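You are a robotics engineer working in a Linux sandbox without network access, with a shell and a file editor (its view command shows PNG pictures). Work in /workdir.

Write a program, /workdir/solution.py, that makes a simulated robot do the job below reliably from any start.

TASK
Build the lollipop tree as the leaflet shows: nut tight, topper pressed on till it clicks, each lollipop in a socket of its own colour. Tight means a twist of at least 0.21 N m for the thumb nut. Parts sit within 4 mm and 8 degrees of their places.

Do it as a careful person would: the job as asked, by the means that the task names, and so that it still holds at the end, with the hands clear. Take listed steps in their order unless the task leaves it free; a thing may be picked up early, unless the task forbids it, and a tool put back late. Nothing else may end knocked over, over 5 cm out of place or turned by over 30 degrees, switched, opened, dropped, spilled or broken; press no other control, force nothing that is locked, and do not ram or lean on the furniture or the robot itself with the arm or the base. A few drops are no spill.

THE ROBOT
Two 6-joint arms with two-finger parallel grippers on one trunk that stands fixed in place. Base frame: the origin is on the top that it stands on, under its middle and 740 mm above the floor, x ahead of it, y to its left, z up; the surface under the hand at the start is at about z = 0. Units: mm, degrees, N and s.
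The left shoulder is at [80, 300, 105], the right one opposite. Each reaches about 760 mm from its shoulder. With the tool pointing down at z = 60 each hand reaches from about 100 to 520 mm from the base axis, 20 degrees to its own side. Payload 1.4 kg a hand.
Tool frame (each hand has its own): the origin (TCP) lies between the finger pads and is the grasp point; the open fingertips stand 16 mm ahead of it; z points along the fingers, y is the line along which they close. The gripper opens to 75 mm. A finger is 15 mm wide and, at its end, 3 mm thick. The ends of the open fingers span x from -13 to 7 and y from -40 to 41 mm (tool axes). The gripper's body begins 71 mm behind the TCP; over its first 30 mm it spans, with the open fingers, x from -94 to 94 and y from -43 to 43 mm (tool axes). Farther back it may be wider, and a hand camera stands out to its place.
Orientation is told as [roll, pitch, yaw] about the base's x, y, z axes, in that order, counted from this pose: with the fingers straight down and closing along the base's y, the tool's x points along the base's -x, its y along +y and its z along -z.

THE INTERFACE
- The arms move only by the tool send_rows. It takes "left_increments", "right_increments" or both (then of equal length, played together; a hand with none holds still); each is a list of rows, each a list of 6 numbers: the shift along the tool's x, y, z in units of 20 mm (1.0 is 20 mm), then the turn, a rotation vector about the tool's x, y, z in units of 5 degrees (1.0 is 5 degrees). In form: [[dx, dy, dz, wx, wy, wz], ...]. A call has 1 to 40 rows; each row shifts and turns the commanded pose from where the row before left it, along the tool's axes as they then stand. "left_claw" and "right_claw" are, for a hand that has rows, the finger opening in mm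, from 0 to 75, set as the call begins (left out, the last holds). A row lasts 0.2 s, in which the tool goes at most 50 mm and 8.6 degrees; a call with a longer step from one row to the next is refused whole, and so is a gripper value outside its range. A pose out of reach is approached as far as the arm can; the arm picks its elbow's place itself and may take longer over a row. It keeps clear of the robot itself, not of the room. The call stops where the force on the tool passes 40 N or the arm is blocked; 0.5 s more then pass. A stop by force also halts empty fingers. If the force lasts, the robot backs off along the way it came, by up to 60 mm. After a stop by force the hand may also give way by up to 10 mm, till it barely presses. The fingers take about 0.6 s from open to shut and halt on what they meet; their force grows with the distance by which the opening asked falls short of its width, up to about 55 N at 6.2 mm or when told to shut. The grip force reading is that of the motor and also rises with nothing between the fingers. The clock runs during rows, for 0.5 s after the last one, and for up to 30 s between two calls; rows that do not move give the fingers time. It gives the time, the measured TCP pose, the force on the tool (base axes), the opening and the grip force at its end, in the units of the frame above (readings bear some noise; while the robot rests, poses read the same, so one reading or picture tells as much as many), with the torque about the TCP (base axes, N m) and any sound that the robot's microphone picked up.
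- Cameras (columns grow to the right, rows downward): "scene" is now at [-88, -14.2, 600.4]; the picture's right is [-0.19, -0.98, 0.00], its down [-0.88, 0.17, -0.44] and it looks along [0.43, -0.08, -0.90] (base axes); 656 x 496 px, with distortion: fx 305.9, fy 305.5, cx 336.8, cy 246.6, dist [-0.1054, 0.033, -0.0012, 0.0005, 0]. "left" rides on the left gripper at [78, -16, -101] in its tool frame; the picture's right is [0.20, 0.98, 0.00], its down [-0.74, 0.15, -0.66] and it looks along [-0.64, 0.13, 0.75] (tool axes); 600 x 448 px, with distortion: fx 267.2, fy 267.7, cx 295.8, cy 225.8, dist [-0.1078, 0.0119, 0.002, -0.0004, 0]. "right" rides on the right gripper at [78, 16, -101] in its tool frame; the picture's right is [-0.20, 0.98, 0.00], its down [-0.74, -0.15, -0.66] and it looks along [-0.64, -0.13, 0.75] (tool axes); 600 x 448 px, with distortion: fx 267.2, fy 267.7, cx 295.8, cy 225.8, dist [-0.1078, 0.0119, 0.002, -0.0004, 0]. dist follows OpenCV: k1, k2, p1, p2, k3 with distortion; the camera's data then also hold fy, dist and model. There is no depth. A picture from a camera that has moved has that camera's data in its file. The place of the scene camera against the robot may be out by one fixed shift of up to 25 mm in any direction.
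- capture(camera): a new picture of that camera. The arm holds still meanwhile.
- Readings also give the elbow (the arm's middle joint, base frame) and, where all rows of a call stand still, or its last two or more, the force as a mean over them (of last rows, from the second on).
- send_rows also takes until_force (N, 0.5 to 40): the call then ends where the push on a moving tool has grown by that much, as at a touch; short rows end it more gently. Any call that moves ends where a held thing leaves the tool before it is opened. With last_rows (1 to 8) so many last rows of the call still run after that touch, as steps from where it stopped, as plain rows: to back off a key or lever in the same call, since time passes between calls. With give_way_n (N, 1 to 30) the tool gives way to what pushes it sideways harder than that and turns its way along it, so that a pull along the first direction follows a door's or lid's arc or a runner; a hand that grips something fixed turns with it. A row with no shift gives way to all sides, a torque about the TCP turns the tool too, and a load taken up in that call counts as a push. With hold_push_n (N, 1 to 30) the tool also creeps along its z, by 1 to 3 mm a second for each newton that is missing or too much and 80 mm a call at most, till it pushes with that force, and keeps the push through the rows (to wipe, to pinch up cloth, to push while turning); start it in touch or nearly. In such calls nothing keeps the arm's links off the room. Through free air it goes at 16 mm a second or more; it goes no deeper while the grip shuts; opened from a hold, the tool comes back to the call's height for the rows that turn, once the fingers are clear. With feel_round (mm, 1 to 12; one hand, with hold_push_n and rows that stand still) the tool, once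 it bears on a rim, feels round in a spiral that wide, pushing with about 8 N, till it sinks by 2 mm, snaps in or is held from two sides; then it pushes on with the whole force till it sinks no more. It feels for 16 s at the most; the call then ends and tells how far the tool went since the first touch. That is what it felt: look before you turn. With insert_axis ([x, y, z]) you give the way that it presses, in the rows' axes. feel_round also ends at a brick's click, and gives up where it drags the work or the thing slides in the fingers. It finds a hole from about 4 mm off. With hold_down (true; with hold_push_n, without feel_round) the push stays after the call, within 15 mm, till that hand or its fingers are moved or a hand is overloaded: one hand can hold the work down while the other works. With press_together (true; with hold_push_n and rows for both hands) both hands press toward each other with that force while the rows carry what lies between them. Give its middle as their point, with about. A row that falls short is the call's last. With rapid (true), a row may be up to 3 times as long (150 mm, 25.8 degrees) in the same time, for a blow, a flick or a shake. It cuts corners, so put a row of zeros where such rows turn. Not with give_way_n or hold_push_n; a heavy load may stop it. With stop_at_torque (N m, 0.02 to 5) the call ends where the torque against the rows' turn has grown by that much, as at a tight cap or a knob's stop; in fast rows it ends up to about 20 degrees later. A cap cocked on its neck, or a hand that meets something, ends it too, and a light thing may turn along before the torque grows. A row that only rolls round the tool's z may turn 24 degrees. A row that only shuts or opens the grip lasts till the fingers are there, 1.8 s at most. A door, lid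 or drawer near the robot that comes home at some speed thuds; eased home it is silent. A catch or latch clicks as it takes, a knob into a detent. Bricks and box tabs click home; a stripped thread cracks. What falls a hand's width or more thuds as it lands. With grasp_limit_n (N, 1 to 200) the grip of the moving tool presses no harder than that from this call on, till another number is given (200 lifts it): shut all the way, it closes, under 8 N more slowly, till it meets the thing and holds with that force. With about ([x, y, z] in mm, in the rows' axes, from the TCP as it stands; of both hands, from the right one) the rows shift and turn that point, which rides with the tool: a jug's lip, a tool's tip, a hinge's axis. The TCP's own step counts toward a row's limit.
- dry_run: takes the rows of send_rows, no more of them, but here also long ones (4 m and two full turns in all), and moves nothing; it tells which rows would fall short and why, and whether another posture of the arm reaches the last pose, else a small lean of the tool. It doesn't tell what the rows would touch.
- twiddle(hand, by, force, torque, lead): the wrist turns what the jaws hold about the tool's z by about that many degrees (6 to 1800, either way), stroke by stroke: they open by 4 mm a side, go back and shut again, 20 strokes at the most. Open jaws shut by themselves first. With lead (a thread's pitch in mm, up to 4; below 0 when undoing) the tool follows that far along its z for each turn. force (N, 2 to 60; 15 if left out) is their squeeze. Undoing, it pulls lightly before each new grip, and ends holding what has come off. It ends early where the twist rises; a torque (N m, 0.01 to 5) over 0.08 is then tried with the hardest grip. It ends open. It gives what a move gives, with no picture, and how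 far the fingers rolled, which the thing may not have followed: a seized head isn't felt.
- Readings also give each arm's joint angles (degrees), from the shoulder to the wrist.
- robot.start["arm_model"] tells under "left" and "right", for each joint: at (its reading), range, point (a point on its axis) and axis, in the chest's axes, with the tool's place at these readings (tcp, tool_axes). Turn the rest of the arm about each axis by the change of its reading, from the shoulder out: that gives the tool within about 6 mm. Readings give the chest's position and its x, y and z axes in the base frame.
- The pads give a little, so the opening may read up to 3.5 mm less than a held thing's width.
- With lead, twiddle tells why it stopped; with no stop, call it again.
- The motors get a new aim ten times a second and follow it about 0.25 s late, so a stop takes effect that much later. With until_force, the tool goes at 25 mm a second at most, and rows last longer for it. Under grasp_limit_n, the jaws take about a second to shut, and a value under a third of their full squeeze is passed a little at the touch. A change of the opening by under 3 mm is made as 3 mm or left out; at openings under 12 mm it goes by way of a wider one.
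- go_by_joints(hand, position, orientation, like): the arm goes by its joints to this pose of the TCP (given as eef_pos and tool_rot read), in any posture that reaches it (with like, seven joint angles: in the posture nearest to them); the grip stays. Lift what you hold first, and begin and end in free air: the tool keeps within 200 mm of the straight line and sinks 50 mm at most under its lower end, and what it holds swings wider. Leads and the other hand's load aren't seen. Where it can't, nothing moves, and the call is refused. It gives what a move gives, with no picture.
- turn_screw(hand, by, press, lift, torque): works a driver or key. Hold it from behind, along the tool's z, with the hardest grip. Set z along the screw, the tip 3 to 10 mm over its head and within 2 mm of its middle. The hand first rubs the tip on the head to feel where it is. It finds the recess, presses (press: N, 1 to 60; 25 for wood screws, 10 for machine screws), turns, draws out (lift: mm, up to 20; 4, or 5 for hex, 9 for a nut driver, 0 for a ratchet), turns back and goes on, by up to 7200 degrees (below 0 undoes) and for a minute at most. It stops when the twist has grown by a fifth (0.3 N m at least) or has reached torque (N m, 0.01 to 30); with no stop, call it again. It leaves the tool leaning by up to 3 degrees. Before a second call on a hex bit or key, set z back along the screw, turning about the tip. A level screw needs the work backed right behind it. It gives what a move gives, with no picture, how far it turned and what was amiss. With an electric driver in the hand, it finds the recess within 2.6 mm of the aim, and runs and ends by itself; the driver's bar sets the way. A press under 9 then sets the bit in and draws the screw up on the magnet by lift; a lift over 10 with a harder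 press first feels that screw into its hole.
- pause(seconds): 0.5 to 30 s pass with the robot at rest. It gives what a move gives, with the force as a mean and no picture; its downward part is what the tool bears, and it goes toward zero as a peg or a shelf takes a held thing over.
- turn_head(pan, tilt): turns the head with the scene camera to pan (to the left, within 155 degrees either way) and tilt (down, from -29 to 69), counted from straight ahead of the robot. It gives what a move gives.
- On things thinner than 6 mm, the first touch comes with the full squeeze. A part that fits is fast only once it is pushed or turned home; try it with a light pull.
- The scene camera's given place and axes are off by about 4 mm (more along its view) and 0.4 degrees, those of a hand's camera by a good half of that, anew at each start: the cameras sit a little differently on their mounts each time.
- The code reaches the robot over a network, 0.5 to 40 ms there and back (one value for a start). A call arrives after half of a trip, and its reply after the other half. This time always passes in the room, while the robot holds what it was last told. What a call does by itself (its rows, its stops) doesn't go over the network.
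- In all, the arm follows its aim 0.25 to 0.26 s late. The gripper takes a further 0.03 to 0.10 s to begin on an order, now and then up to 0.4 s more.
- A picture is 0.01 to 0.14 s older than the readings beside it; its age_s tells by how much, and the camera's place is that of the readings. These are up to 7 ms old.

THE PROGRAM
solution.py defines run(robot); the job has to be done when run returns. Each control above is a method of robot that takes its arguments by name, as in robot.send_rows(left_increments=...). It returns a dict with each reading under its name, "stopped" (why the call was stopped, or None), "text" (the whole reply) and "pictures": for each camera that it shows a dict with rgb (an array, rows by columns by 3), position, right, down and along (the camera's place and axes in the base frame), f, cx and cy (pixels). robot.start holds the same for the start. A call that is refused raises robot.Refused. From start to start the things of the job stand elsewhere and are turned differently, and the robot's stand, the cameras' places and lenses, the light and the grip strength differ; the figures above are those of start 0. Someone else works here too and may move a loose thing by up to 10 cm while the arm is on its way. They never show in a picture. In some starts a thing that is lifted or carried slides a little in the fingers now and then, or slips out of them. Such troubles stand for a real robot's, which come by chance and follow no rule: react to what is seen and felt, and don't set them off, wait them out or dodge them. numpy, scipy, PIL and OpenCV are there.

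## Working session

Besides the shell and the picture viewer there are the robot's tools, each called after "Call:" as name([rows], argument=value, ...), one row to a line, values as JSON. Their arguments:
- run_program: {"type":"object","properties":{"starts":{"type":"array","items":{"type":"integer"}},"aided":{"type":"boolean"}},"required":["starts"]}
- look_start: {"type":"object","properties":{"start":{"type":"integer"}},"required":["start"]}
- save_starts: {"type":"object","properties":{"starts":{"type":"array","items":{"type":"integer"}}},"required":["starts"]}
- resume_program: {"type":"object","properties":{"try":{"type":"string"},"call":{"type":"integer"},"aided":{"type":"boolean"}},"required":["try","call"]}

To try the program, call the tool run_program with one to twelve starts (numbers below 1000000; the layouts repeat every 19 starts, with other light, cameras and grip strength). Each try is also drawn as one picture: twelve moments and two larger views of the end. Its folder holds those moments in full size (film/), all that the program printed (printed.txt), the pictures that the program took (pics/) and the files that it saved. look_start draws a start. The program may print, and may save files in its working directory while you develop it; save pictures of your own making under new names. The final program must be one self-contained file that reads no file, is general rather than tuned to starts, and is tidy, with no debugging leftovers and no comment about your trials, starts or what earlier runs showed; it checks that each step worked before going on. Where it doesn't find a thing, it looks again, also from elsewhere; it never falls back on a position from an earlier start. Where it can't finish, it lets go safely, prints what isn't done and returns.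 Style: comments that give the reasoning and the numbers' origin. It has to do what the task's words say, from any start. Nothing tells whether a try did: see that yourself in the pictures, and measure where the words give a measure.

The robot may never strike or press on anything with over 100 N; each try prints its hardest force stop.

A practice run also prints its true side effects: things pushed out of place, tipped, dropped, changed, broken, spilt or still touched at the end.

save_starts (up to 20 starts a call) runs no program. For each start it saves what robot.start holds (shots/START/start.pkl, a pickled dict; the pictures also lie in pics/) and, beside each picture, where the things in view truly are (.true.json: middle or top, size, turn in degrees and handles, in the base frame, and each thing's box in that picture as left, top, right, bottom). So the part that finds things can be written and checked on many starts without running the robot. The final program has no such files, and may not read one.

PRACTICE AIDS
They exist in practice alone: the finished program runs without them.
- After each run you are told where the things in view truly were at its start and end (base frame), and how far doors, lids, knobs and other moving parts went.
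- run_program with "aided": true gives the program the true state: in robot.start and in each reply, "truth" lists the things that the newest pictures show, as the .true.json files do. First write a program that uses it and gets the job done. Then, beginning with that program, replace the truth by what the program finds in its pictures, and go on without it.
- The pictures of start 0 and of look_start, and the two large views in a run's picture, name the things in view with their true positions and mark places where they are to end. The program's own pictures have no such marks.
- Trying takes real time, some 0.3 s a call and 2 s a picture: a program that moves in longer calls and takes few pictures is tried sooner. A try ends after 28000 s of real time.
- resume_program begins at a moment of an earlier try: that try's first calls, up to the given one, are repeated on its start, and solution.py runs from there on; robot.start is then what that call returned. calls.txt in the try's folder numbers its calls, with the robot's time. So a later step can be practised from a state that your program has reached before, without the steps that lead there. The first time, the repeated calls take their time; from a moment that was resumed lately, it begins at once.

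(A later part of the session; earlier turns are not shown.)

View /tmp/a.png

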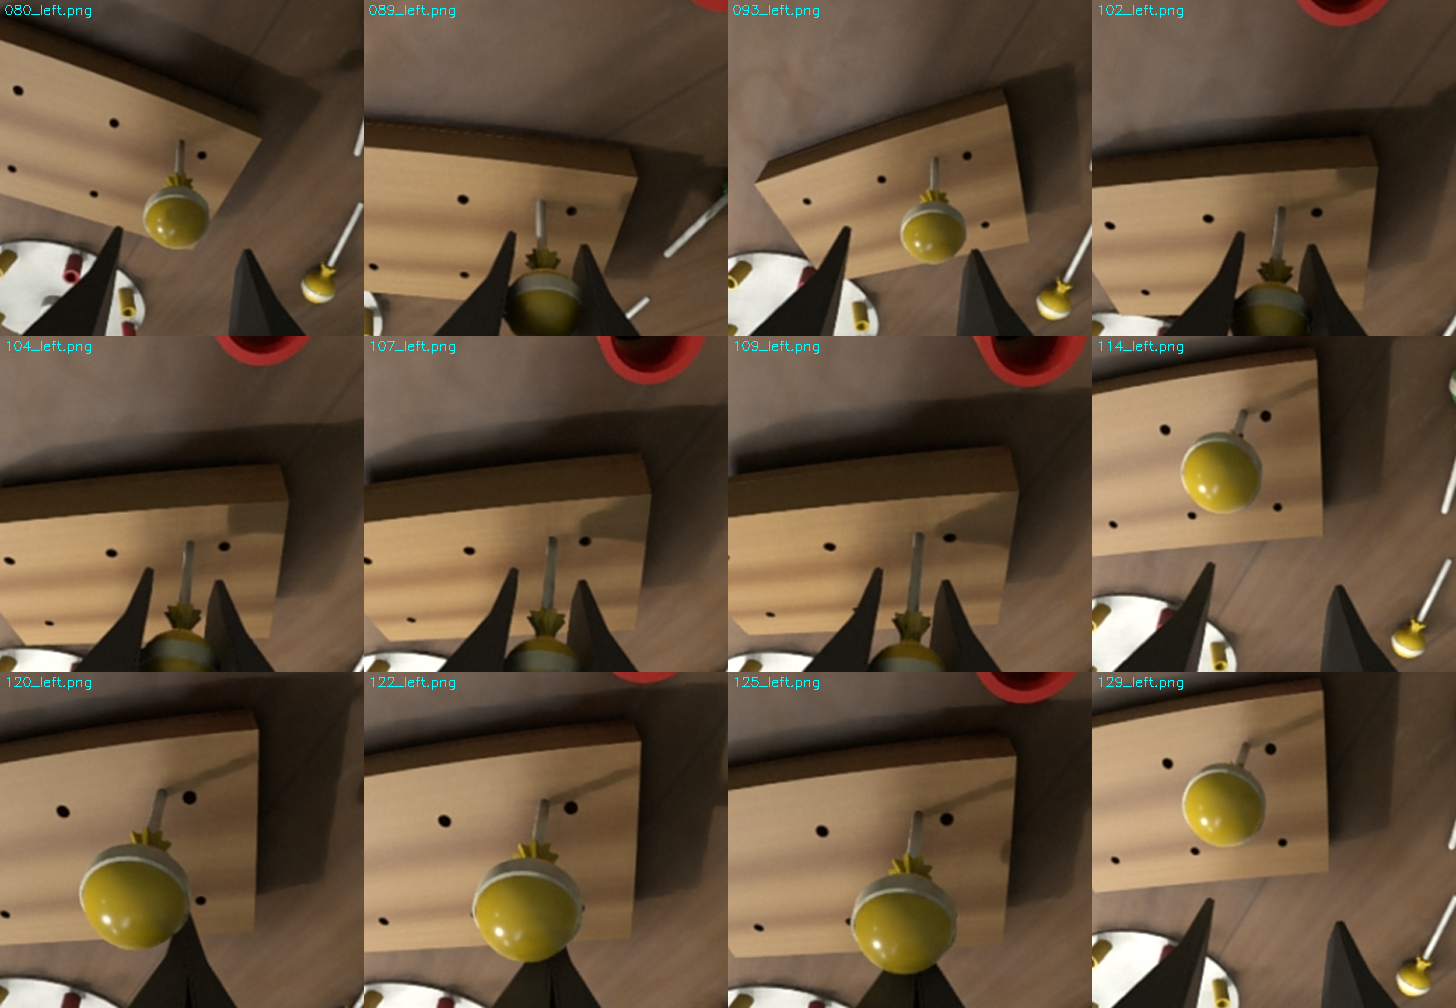

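```bash
cd /workdir; ls; ls dev src; wc -l src/*.py; cat dev/build.sh
```

```text
dev
pics
runs
shots
solution.py
src
start0
dev:
build.sh
calls.py
det.py
dims.py
dry.py
e1.py
e10.py
e11.py
e12.py
e13.py
e14.py
e2.py
e3.py
e4.py
e5.py
e6.py
e7.py
e8.py
e9.py
exp_survey.py
full.py
hook.py
lib.py
mock.py
mont.py
old
resume.txt
sub.py

src:
00_head.py
10_geometry.py
20_shapes.py
30_arm.py
40_camera.py
50_parts.py
60_fitting.py
65_finding.py
68_calibration.py
70_workplace.py
75_planning.py
80_handling.py
85_building.py
90_job.py
    11 src/00_head.py
   189 src/10_geometry.py
   152 src/20_shapes.py
   322 src/30_arm.py
   115 src/40_camera.py
    83 src/50_parts.py
   164 src/60_fitting.py
   359 src/65_finding.py
   138 src/68_calibration.py
   224 src/70_workplace.py
   142 src/75_planning.py
   346 src/80_handling.py
   350 src/85_building.py
   158 src/90_job.py
  2753 total
#!/bin/bash
# build.sh [dev files...]
cd /workdir; cat src/*.py > solution.py; for f in "$@"; do cat dev/$f >> solution.py; done; python -c "import ast;ast.parse(open('solution.py').read())" && wc -l solution.py
```

```bash
cd /workdir; cat src/00_head.py src/10_geometry.py src/20_shapes.py src/30_arm.py
```

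```text
"""Builds the lollipop tree."""

from itertools import combinations, product

import cv2
import numpy as np
from scipy import ndimage
from scipy.sparse import csr_matrix
from scipy.spatial.transform import Rotation

cv2.setNumThreads(1)


# ----------------------------------------------------------------------------------------------
# Geometry
# ----------------------------------------------------------------------------------------------

X, Y, Z = np.eye(3)


def unit(v):
    v = np.asarray(v, float)
    return v / np.maximum(np.linalg.norm(v, axis=-1, keepdims=True), 1e-12)


def norm(v):
    return np.linalg.norm(v, axis=-1)


def angle(a, b):
    return np.degrees(np.arccos(np.clip(np.sum(unit(a) * unit(b), -1), -1, 1)))


def heading(degrees):
    """Level unit vectors at these angles from the base's x."""
    a = np.radians(degrees)
    return np.stack([np.cos(a), np.sin(a), np.zeros_like(a)], -1)


def bearing(v):
    return np.degrees(np.arctan2(v[..., 1], v[..., 0]))


def square_to(axis):
    """Two unit vectors that make a right-handed frame with this axis."""
    u = unit(np.cross(Y if abs(axis[1]) < 0.9 else Z, axis))
    return u, np.cross(axis, u)


def turn(axis, degrees):
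    """Poses (4 x 4) that turn about axis 0, 1 or 2; an array of angles gives an array of poses."""
    a = np.radians(np.asarray(degrees, float))
    i, j = (axis + 1) % 3, (axis + 2) % 3
    T = np.zeros(a.shape + (4, 4))
    T[..., axis, axis] = T[..., 3, 3] = 1
    T[..., i, i] = T[..., j, j] = np.cos(a)
    T[..., j, i] = np.sin(a)
    T[..., i, j] = -T[..., j, i]
    return T


def shift(p):
    p = np.asarray(p, float)
    T = np.broadcast_to(np.eye(4), p.shape[:-1] + (4, 4)).copy()
    T[..., :3, 3] = p
    return T


def frame(origin, z, x_like):
    """Poses with this origin and z, whose x lies as near to x_like as it can."""
    z = unit(z)
    y = unit(np.cross(z, x_like))
    origin, y, z = np.broadcast_arrays(np.asarray(origin, float), y, z)
    T = shift(origin)
    T[..., :3, :3] = np.stack([np.cross(y, z), y, z], -1)
    return T


def inverse(T):
    out = T.copy()
    out[..., :3, :3] = np.swapaxes(T[..., :3, :3], -1, -2)
    out[..., :3, 3] = -np.einsum("...ji,...j->...i", T[..., :3, :3], T[..., :3, 3])
    return out


def carry(T, points):
    """Points (n x 3) given in the frames T, in the frame that T is given in."""
    return np.asarray(points, float) @ np.swapaxes(T[..., :3, :3], -1, -2) + T[..., None, :3, 3]


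def pose_of(step):
    """A shift (mm) and a rotation vector (degrees) as a pose."""
    T = shift(step[:3])
    T[:3, :3] = Rotation.from_rotvec(step[3:], degrees=True).as_matrix()
    return T


def mounted_about(T, step):
    """A pose shifted along the base's axes and turned about them, through its own origin."""
    return shift(T[:3, 3]) @ pose_of(step) @ shift(-T[:3, 3]) @ T


def step_of(T):
    return np.r_[T[:3, 3], Rotation.from_matrix(T[:3, :3]).as_rotvec(degrees=True)]


def between(A, B, mm=10.0, degrees=4.0):
    """Poses on the straight way from A (left out) to B, no farther apart than told."""
    step = step_of(inverse(A) @ B)
    n = max(1, int(np.ceil(max(norm(step[:3]) / mm, norm(step[3:]) / degrees))))
    return np.array([A @ pose_of(step * (i + 1) / n) for i in range(n)])


def least_squares(residuals, x, steps=8):
    """Gauss-Newton with numerical slopes; gives the solution and its covariance."""
    x = np.array(x, float)
    for _ in range(steps):
        r = residuals(x)
        J = np.stack([(residuals(x + d) - r) / 1e-3 for d in np.eye(len(x)) * 1e-3], 1)
        covariance = np.linalg.inv(J.T @ J + 1e-9 * np.eye(len(x)))
        change = covariance @ (J.T @ r)
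        x -= change
        if np.abs(change).max() < 3e-3:
            break
    return x, covariance


# ----------------------------------------------------------------------------------------------
# Kinematics
# ----------------------------------------------------------------------------------------------

# The six joints in right-handed angles: base yaw, shoulder, elbow, wrist pitch, wrist swing, roll.
# Axes, offsets and ranges are those of robot.start["arm_model"]; side is +1 left, -1 right.
JOINT_AXES = (2, 1, 1, 1, 0, 2)
LINKS = ((20, 0, 105), (0, 0, 264), (-60, 0, 245), (0, 0, 74.1), (0, 0, 0), (44, 0, 166.3))
JOINT_LOW = np.array([-148.0, -88, 15, -88, -88, -118])  # with the elbow at 14 the arm is straight
JOINT_HIGH = np.array([148.0, 118, 175, 88, 88, 118])
TOOL_DOWN = np.diag([-1.0, 1, -1, 1])

# Weight (N) at the middle of each link from the upper arm on, as usual for an arm of this size.
# Under it the gears bend (degrees per N m) and take up their play (degrees) unseen by the motors;
# both were fitted to hand camera pictures over the whole workspace.
LINK_WEIGHTS = (0, 14, 10, 4.4, 3.9, 6.9)
GEAR_BEND = np.array([0, 0.04, 0.08, 0.18, 0.2, 0])
GEAR_PLAY = np.array([0, 0, 0, 0.13, 0.13, 0.08])
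YAW_PLAY = 0.1


def arm_foot(side):
    return np.array([60.0, 300 * side, 0])


def chain(q, side):
    """The frames of the six joints and of the tool, for any array of joint angles."""
    q = np.asarray(q, float)
    T, frames = shift(arm_foot(side)), []
    for k, (axis, link) in enumerate(zip(JOINT_AXES, LINKS)):
        T = T @ turn(axis, q[..., k])
        frames.append(T)
        T = T @ shift(link)
    return frames + [T]


def forward(q, side):
    return chain(q, side)[-1]


def backward(T, side):
    """Joint angles (elbow up) for any array of tool poses; where the arm is too short, it is stretched toward them."""
    wrist = (T @ shift(-np.array(LINKS[5])))[..., :3, 3] - arm_foot(side)
    yaw = bearing(wrist)
    M = turn(2, -yaw) @ T
    lean = np.degrees(np.arctan2(M[..., 0, 2], M[..., 2, 2])) % 360
    swing = -np.degrees(np.arcsin(np.clip(M[..., 1, 2], -1, 1)))
    roll = bearing((turn(0, -swing) @ turn(1, -lean) @ M)[..., :3, 0])
    out = norm(wrist[..., :2]) - LINKS[0][0] - LINKS[3][2] * np.sin(np.radians(lean))
    up = wrist[..., 2] - LINKS[0][2] - LINKS[3][2] * np.cos(np.radians(lean))
    upper, fore = LINKS[1][2], norm(LINKS[2])
    bend = np.arccos(np.clip((out**2 + up**2 - upper**2 - fore**2) / (2 * upper * fore), -1, 1))
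    shoulder = np.degrees(np.arctan2(out, up) - np.arctan2(fore * np.sin(bend), upper + fore * np.cos(bend)))
    elbow = np.degrees(bend + np.arctan2(-LINKS[2][0], LINKS[2][2]))
    return np.stack([yaw, shoulder, elbow, lean - shoulder - elbow, swing, roll], -1)


def sag(q, side):
    """How far the links hang off the motors' angles under their own weight."""
    frames = chain(q, side)
    places = [F[..., :3, 3] for F in frames]
    middles = [(a + b) / 2 for a, b in zip(places[:5], places[1:6])]
    middles.append((frames[5] @ shift([5, 0, 80]))[..., :3, 3])
    torque = np.stack([
        sum(np.sum(np.cross(middles[k] - places[j], -Z) * frames[j][..., :3, axis], -1) * LINK_WEIGHTS[k]
            for k in range(j, 6)) for j, axis in enumerate(JOINT_AXES)], -1) / 1000
    return GEAR_BEND * torque + GEAR_PLAY * np.tanh(torque / 0.03)


def read_pose(reply, name):
    """The tool's pose as the motors tell it."""
    roll, pitch, yaw = reply[name + "_tool_rot"]
    return shift(reply[name + "_eef_pos"]) @ turn(2, yaw) @ turn(1, pitch) @ turn(0, roll) @ TOOL_DOWN


# ----------------------------------------------------------------------------------------------
# Shapes, for keeping clear of things and for knowing them in pictures
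# ----------------------------------------------------------------------------------------------

class Solid:
    """A box with rounded upright edges (radius) and a rounded skin (skin), given by its middle.

    That one form covers blocks, rods and balls, and with a radius that grows by flare toward its
    top, cones. corners are points whose hull is the shape.
    """

    def __init__(self, pose, half, radius, skin, colour, corners=None, flare=0.0):
        self.pose, self.half, self.radius, self.skin = pose, np.array(half, float), radius, skin
        self.colour, self.corners, self.flare = colour, corners, flare
        self.extent = self.half + skin + (radius + abs(flare)) * (X + Y)

    def distance(self, points):
        """From points in the thing's frame; below zero inside."""
        local = (points - self.pose[:3, 3]) @ self.pose[:3, :3]
        x, y, z = np.moveaxis(np.abs(local) - self.half, -1, 0)
        out = np.hypot(np.maximum(x, 0), np.maximum(y, 0)) + np.minimum(np.maximum(x, y), 0) - self.radius
        if self.flare:
            out = out - self.flare * np.clip(local[..., 2] / self.half[2], -1, 1)
        return np.hypot(np.maximum(out, 0), np.maximum(z, 0)) + np.minimum(np.maximum(out, z), 0) - self.skin


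def ring(radius, z, n=48):
    return heading(np.arange(n) * 360 / n) * radius + Z * z


def ball(middle, radius, colour=None):
    return Solid(shift(middle), (0, 0, 0), 0, radius, colour)


def rod(a, b, radius, colour=None, radius_b=None):
    """A cylinder from a to b, or with radius_b a cone."""
    a, b = np.array(a, float), np.array(b, float)
    radius_b, half = radius_b or radius, norm(b - a) / 2
    pose = frame((a + b) / 2, b - a, square_to(unit(b - a))[0])
    corners = carry(pose, np.r_[ring(radius, -half), ring(radius_b, half)])
    return Solid(pose, (0, 0, half), (radius + radius_b) / 2, 0, colour, corners, (radius_b - radius) / 2)


def block(pose, size, colour=None):
    half = np.array(size) / 2
    return Solid(pose, half, 0, 0, colour, carry(pose, half * list(product((-1, 1), repeat=3))))


class Thing:
    """Solids that move together. kind says what it is; pose is None while its place isn't known."""

    def __init__(self, kind, solids, pose=None, colour=None, name=None):
        self.kind, self.solids, self.pose, self.colour, self.name = kind, solids, pose, colour, name or kind

    @property
    def place(self):
        return self.pose[:3, 3]

    @property
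    def axis(self):
        return self.pose[:3, 2]

    def at(self, pose):
        return Thing(self.kind, self.solids, pose, self.colour, self.name)

    def distance(self, points):
        local = (points - self.place) @ self.pose[:3, :3]
        return np.min([solid.distance(local) for solid in self.solids], 0)

    def bounds(self):
        poses = self.pose @ np.array([solid.pose for solid in self.solids])
        reach = np.einsum("nij,nj->ni", np.abs(poses[:, :3, :3]), [solid.extent for solid in self.solids])
        return (poses[:, :3, 3] - reach).min(0), (poses[:, :3, 3] + reach).max(0)


class Obstacles:
    """Things to keep clear of."""

    FAR = 25.0  # gaps wider than this aren't told apart

    def __init__(self, things):
        self.things = [(thing, *thing.bounds()) for thing in things]

    def gap(self, middles, radii):
        """The least gap to any thing, for each of n sets of balls (n x m x 3)."""
        least = np.full(len(middles), self.FAR)
        if not len(middles):
            return least
        reach = np.broadcast_to(radii, middles.shape[:2])
        low = (middles - reach[..., None]).min(0) - self.FAR
        high = (middles + reach[..., None]).max(0) + self.FAR
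        for thing, a, b in self.things:
            columns = np.flatnonzero(((low < b) & (high > a)).all(1))
            if len(columns):
                p, r = middles[:, columns], reach[:, columns]
                near = np.nonzero(np.maximum(a - p, p - b).max(-1) < r + self.FAR)
                np.minimum.at(least, near[0], thing.distance(p[near]) - r[near])
        return least

    def hide(self, eyes, point):
        """For each eye, whether something stands between it and the point."""
        way = np.r_[np.arange(0.01, 0.4, 0.015), np.arange(0.4, 0.95, 0.04)]
        return self.gap(point + (eyes - point)[:, None] * way[:, None], 0.0) < 2


# The hand in its tool frame, traced from pictures of it. A finger is a wedge: at each z it reaches
# from the x given here to x = 6.5, with this thickness.
FINGER = ((15.5, -5, 2.5), (8, -9.5, 4.5), (0, -15, 6), (-9, -21, 8), (-20, -31, 11), (-33, -42, 16),
          (-48, -66, 21), (-62, -94, 24))
FINGERTIP = 15.5 * Z


def hand_balls(opening, side):
    """Balls (x, y, z, radius) that cover the hand, the camera first."""
    balls = [(76, -16 * side, -100, 17)] + [(x, -0.15 * x * side, -110, 10) for x in (0, 25, 50)]  # camera, bracket
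    for z, x, thick in FINGER:
        r = thick / 2
        row = np.linspace(x + r, 6.5 - r, 2 + int((6.5 - x) / max(7, 1.4 * thick)))
        balls += [(x, s * (opening / 2 + r), min(z, 15.5 - r), r) for x in row for s in (-1, 1)]
    balls += [(x, y, -82, 14) for x in np.linspace(-82, -6, 6) for y in (-29, 29)]  # the body's sides
    balls += [(x, 0, -82, 14) for x in (-57, -32, -6)]
    balls += [(-87, y, z, 10) for y in np.linspace(-34, 34, 6) for z in (-68, -83)]  # its back
    balls += [(-44, 0, z, 31) for z in (-112, -140, -170)]  # motors
    return np.array(balls, float)


# Balls on the links, by the joint frame that they ride in: upper arm and elbow, forearm, wrist and its motor.
LINK_BALLS = ((1, [(0, 0, 150, 48), (0, 0, 205, 50), (0, 0, 264, 56)]),
              (2, [(-60, 0, z, 42) for z in (25, 80, 135, 190, 245)]),
              (3, [(0, 0, 30, 42), (0, 0, 74, 42), (-60, 0, 74, 41)]))


def arm_balls(q, side, hand):
    """Middles (n x m x 3) and radii of the balls on the links and of these balls on the tool."""
    frames = chain(q, side)
    groups = [(frames[k], np.array(balls, float)) for k, balls in LINK_BALLS] + [(frames[6], hand)]
    return (np.concatenate([carry(F, balls[:, :3]) for F, balls in groups], -2),
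            np.concatenate([balls[:, 3] for _, balls in groups]))


def trunk(feet, pad):
    """The mast with the head, and each arm's plate and first joint.

    The controller keeps the hands about 12 mm off their hulls; pad allows for that.
    """
    mast = [rod(0 * Z, 50 * Z, 53 + pad / 2), rod(50 * Z, 90 * Z, 38 + pad / 2), rod(50 * Z, 560 * Z, 22 + pad),
            ball((-40, 0, 590), 100)]
    pedestal = [block(np.eye(4), np.array([74, length, 2 * height]) + 2 * pad) for length, height in ((202, 10), (140, 35))]
    pedestal.append(rod(0 * Z, 140 * Z, 58 + pad))
    return [Thing("trunk", mast, np.eye(4))] + [Thing("trunk", pedestal, shift(foot)) for foot in feet]


# ----------------------------------------------------------------------------------------------
# Moving an arm
# ----------------------------------------------------------------------------------------------

class Trouble(Exception):
    """A step can't go on as it is."""


class NoWay(Trouble):
    """An arm is shut in, or its goal is."""


# About how far the hand goes (mm) for one degree of each joint.
LEVERS = np.array([8.0, 8, 7, 4.5, 3.5, 2.2])
# N m for each radian by which a joint is kept from its aim, as its readings show when it presses.
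STIFFNESS = np.array([80.0, 80, 80, 10, 10, 10])


def spare(q, caution=1.0):
    """Degrees left before the nearest joint limit; -99 where there is no such posture.

    The elbow and the swing stay further from their ends, and the wrist 90 mm off the base's axis:
< truncated lines 377-384 >
... the arm from going there"


class Arm:
    """One arm. Poses are true ones; joint angles q are those that the motors read."""

    def __init__(self, robot, name):
        self.robot, self.name, self.side = robot, name, 1 if name == "left" else -1
        self.forget()
        self.partner = None  # the other arm
        self.yaw_way = 0.0
        self.girth = 0.0  # added to the links' radii once they have touched something
        self.load, self.width = None, 0.0  # the thing held, posed in the tool frame, and its width between the pads
        self.way_back = None  # while the hand is in a tight place: the pose and opening with which it came in
        self.q = backward(read_pose(robot.start, name), self.side)
        self.note(robot.start)
        self.aim = self.read

    def correct(self, errors):
        """Takes the truth less what is given: for the joints, the camera's pose, the foot's place and lean."""
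        self.zeros, self.mount = errors[:6], errors[6:12]
        self.stand = shift(arm_foot(self.side)) @ pose_of(np.r_[errors[12:], 0]) @ shift(-arm_foot(self.side))
        self.foot = arm_foot(self.side) + errors[12:15] * [1, 1, 0]

    def forget(self):
        self.correct(np.zeros(17))
        self.doubt = 0.07  # error per mm of reach: 4 degrees, until the errors are known

    def note(self, reply):
        self.reply, self.read = reply, read_pose(reply, self.name)
        q = backward(self.read, self.side)
        if abs(q[0] - self.q[0]) > 0.2:
            self.yaw_way = np.sign(q[0] - self.q[0])
        self.q, self.opening = q, reply[self.name + "_opening"]
        self.force, self.torque = (np.array(reply[self.name + key]) for key in ("_wrist_force", "_wrist_torque"))

    def hang(self, q):
        """What sag and the base joint's play add to the read angles."""
        return sag(q, self.side) - [YAW_PLAY * self.yaw_way, 0, 0, 0, 0, 0]

    def tool(self, q):
        return self.stand @ forward(q + self.zeros + self.hang(q), self.side)

    @property
    def pose(self):
        return self.tool(self.q)

    @property
    def held(self):
        """The held thing, posed in the base frame."""
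        return self.load.at(self.pose @ self.load.pose)

    def joints(self, poses):
        q = backward(inverse(self.stand) @ poses, self.side) - self.zeros
        return q - self.hang(q)

    def balls(self, q, hand):
        middles, radii = arm_balls(q + self.zeros + self.hang(q), self.side, hand)
        radii[:-len(hand)] += self.girth
        return carry(self.stand, middles), radii + self.doubt * norm(middles - self.foot)

    def links(self):
        """The arm up to its wrist, as a thing that hides others."""
        middles, radii = arm_balls(self.q, self.side, np.zeros((0, 4)))
        return Thing("links", [rod(self.foot, self.foot + 190 * Z, 45), *map(ball, middles, 0.9 * radii)], np.eye(4))

    def as_seen(self):
        middles, radii = self.balls(self.q, hand_balls(self.opening, self.side))
        return Thing("arm", list(map(ball, middles, radii)), np.eye(4), name=self.name)

    def as_thing(self, q=None):
        """The arm in a few balls, with room to spare."""
        middles, radii = self.balls(self.q if q is None else q, hand_balls(self.opening, self.side))
        kept = []
        for middle, radius in zip(middles, np.maximum(radii, 25)):
            if all(norm(middle - other) > 25 for other, _ in kept):
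                kept.append((middle, radius + 22))  # the controller halts an arm that far from the other
        return Thing("arm", [ball(*one) for one in kept], np.eye(4))

    def play(self, aims, claw=None):
        """Sends the commanded pose through these aims; tells why it was stopped, if it was."""
        for first in range(0, len(aims), 40):
            part = np.array(aims[first:first + 40])
            steps = inverse(np.concatenate([self.aim[None], part[:-1]])) @ part
            call = {self.name + "_increments": [(step_of(s) / [20, 20, 20, 5, 5, 5]).tolist() for s in steps]}
            if claw is not None:
                call[self.name + "_claw"] = float(np.clip(claw, 0, 75))
            try:
                self.note(self.robot.send_rows(**call))
            except self.robot.Refused as refusal:
                raise Trouble(f"a move was refused: {refusal}")
            stopped = self.reply["stopped"] or (BARRED if "out of reach" in self.reply["text"] else None)
            self.aim = self.read if stopped else part[-1]
            if self.reply["stopped"]:  # the robot then sets both commanded poses to the measured ones
                self.partner.note(self.reply)
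                self.partner.aim = self.partner.read
            # The pads give 3.5 mm at the most.
            if self.load and (self.opening < max(1, self.width - 6) or "left the tool" in (stopped or "")):
                lost, self.load = self.load, None
                raise Trouble(f"the {lost.name} slipped out of the fingers")
            if "leant" in self.reply["text"]:  # no force is read for a link, so nothing stops it but this
                self.girth = min(self.girth + 6, 12)
                stopped = stopped or "the arm leant on something"
            if stopped:
                return stopped
        return None

    def claw(self, opening):
        return self.play([self.aim] * 2, opening)

    def sweep(self, stations, speed=1.0):
        """Goes through these joint angles, easing in and out at each so that no corner is cut."""
        aims, a = [], backward(self.aim, self.side)
        for b in stations:
            way = forward(a + (b - a) * np.linspace(0, 1, 101)[:, None], self.side)
            turned = np.degrees(norm(Rotation.from_matrix((inverse(way[:-1]) @ way[1:])[:, :3, :3]).as_rotvec()))
            # Full speed is 40 mm or 7.5 degrees a row, safely under the limits of 50 and 8.6.
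            rows = np.r_[0, np.cumsum(np.maximum(norm(np.diff(way[:, :3, 3], axis=0)) / 40, turned / 7.5) + 1e-6)]
            n = int(np.ceil(rows[-1] / speed)) + 3
            pace = np.minimum(1, np.minimum(np.arange(n) + 1, n - np.arange(n)) / 4)
            share = np.interp(np.cumsum(pace) / pace.sum() * rows[-1], rows, np.linspace(0, 1, 101))
            aims += list(forward(a + (b - a) * share[:, None], self.side))
            a = b
        stopped = self.play(aims + aims[-1:])
        if norm((self.aim - self.read)[:3, 3]) > 10:  # in free air the tool rests within 5 mm of its aim
            self.aim = self.read
        return stopped

    def line(self, pose, mm=12.0, keep_lag=False):
        """Goes straight to a pose. With keep_lag the aim stays as far ahead of the tool as it is."""
        q = self.joints(pose)
        goal = forward(q, self.side) @ (inverse(self.read) @ self.aim if keep_lag else np.eye(4))
        aims = between(self.aim, goal, mm, mm / 3)
        if spare(np.concatenate([[q], backward(aims, self.side)]), 0.1).min() < -2:
            raise Trouble("a straight move leaves the arm's reach")
        stopped = self.play([*aims, goal])
        if stopped is BARRED and norm(self.pose[:3, 3] - pose[:3, 3]) > 4:
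            raise Trouble(BARRED)
        return None if stopped is BARRED else stopped

    def follow(self, poses):
        """Goes through poses that lie a row apart, as far as the joints' ranges allow."""
        aims = forward(np.clip(self.joints(np.array([*poses, poses[-1]])), JOINT_LOW, JOINT_HIGH), self.side)
        return self.play([*between(self.aim, aims[0], 6, 3), *aims[1:]])

    @property
    def presses(self):
        """Whether the hand presses on something. In free air the joints' friction reads as 6 N at the most."""
        return norm(self.force) > 8

    def settle(self, pose, point=(0, 0, 0), within=0.6):
        """Takes up the joints' lag, till this point of the tool reads as where the pose puts it.

        That lag then stays in the commanded pose, so that moves from here start without it.
        Tells whether the hand got there without meeting something.
        """
        for tries_left in range(4, -1, -1):
            off = norm(carry(pose, [point]) - carry(self.pose, [point]))[0]
            there = off < within and norm(step_of(inverse(pose) @ self.pose)[3:]) < 1
            if there or not tries_left or self.presses or self.line(pose, 4, True):
                break
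        if off > 2.5 and self.presses:
            return False
        self.aim = self.read
        return True

    def back_out(self):
        """Takes the hand straight back out of a tight place, opening it first if it holds nothing."""
        if self.way_back:
            (pose, opening), self.way_back = self.way_back, None
            if not self.load and self.opening < opening - 2:
                self.line(self.pose)  # it stops pressing, so that it doesn't jump as the fingers open
                self.claw(opening)
            self.line(pose, 8 if self.load else 12)

    def lead(self, q, force, points):
        """By how much each joint's aim has to lead to press with a force (N, base axes) at points.

        The wrist is far softer than the arm, so an aim straight beyond the work would push askew.
        """
        torques = [np.sum(np.cross(points - F[..., :3, 3], force) * F[..., :3, axis], -1)
                   for F, axis in zip(chain(q, self.side), JOINT_AXES)]
        return np.degrees(np.stack(torques, -1) / 1000 / STIFFNESS)

    def press(self, rest, force, point):
        """Presses with a force at a point of the tool, over what it does with the aim rest."""
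        q = backward(rest, self.side) + self.lead(self.q, force, carry(self.read, [point])[0])
        aim = forward(np.clip(q, JOINT_LOW, JOINT_HIGH), self.side)
        return self.play([*between(self.aim, aim, 8, 2), aim, aim])


class Space:
    """Where an arm, with this opening and this load, is clear of the table and of these things."""

    TABLE_BONUS = 3.0  # the table's height is known better than any thing's place

    def __init__(self, arm, things, opening=None, load=None):
        self.arm, self.obstacles = arm, Obstacles(things)
        self.hand = hand_balls(arm.opening if opening is None else opening, arm.side)
        if load is not None:
            self.hand = np.r_[self.hand, load_balls(load)]
        self.rng, self.barred = np.random.default_rng(0), []

    def gap(self, q):
        if not len(q):
            return np.zeros(0)
        middles, radii = self.arm.balls(q, self.hand)
        table = (middles[..., 2] - radii).min(1) + self.TABLE_BONUS
        # The controller keeps the camera well off the own upper arm, and lets the fingers come nearer.
        hand = slice(-len(self.hand), None, 4)
        own = norm(middles[:, hand, None] - middles[:, None, :3]) - radii[..., hand, None] - radii[..., None, :3]
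        own = np.minimum(own.min((1, 2)) + 15, own[:, 0].min(1) - 26)
        return np.min([self.obstacles.gap(middles, radii), table, own], 0)

    def way_gap(self, ways, wanted=True):
        """The least gap along each way (any array of lists of poses); -99 where the arm can't follow it.

        Near a joint's limit, less of the gap is counted: there the tool can't be steered freely.
        """
        q = self.arm.joints(ways)
        left = spare(q).min(-1)
        gap, good = np.full(left.shape, -99.0), (left > 1.5) & wanted
        for step in np.moveaxis(q, -2, 0):
            gap[good] = np.minimum(np.where(gap[good] > -99, gap[good], 3 * left[good]), self.gap(step[good]))
            good = good & (gap > -3)
        return gap

    def route(self, goal, margin=14.0):
        """Stations from the present posture to the goal: straight, or by two random trees."""
        ends = np.array([np.clip(self.arm.q, JOINT_LOW, JOINT_HIGH), goal])
        end_gaps, end_spare = self.gap(ends), min(2.0, spare(ends).min() - 0.1)

        def free(a, b):
            q = a + (b - a) * np.linspace(0, 1, 2 + int(norm((b - a) * LEVERS) / 12))[:, None]
            # The ends may lie close to things; the margin grows from what they have.
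            wanted = (end_gaps - 1 + 0.08 * norm((q[:, None] - ends) * LEVERS)).min(1)
            for place in self.barred:
                if norm((q - place) * LEVERS).min() < min(160, 0.8 * norm((ends - place) * LEVERS).min()):
                    return False
            return (spare(q) >= end_spare).all() and (self.gap(q) >= np.minimum(margin, wanted)).all()

        if free(*ends):
            return [goal]
        trees = [[[ends[0]]], [[ends[1]]]]
        for attempt in range(900):
            own, other = trees[attempt % 2], trees[1 - attempt % 2]
            toward = own[self.rng.integers(len(own))][-1] + self.rng.normal(size=6) / LEVERS * self.rng.choice([40, 100, 220])
            toward[1] -= self.rng.uniform(0, 15)  # a raised shoulder is clear of most things
            branch = min(own, key=lambda path: norm((path[-1] - toward) * LEVERS))
            if not free(branch[-1], toward):
                continue
            own.append(branch + [toward])
            nearest = min(other, key=lambda path: norm((path[-1] - toward) * LEVERS))
            if free(toward, nearest[-1]):
                path = (own[-1] + nearest[::-1])[::1 if own is trees[0] else -1]
                stations, i = [], 0
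                while i < len(path) - 1:
                    i = next(j for j in range(len(path) - 1, i, -1) if j == i + 1 or free(path[i], path[j]))
                    stations.append(path[i])
                return stations
        raise NoWay("no clear way for the arm")

    def go(self, goal):
        """Takes the arm to a posture. Where the controller bars the way, it goes back and round that place."""
        start, speed = self.arm.q, 0.6 if self.arm.load else 1.0  # the slower pace keeps a load from creeping
        for _ in range(3):
            stopped = self.arm.sweep(self.route(goal), speed)
            if stopped is not BARRED or norm((self.arm.q - goal) * LEVERS) < 40:
                break
            place = self.arm.q
            self.arm.sweep(self.route(start), speed)
            self.barred.append(place)
        if stopped:
            raise Trouble(stopped if stopped is BARRED else "the arm met something on its way")


def load_balls(load):
    """Balls (in the tool frame) that cover a held thing."""
    balls = []
    for solid in load.solids:
        length, r = solid.half[2], solid.extent[0]
        if solid.skin:
            local = [(0, 0, 0, r)]
        elif r < 8:
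            local = [(0, 0, z, r) for z in np.linspace(r - length, length - r, 2 + int(length / 4))]
        else:
            local = [(*p, 2) for z in np.linspace(2 - length, length - 2, 1 + int(length / 4))
                     for p in ring(r - 2, z, 6 + int(r / 2))] + [(0, 0, 2 - length, 2)]
        local = np.array(local, float)
        balls.append(np.c_[carry(load.pose @ solid.pose, local[:, :3]), local[:, 3]])
    return np.concatenate(balls)
```

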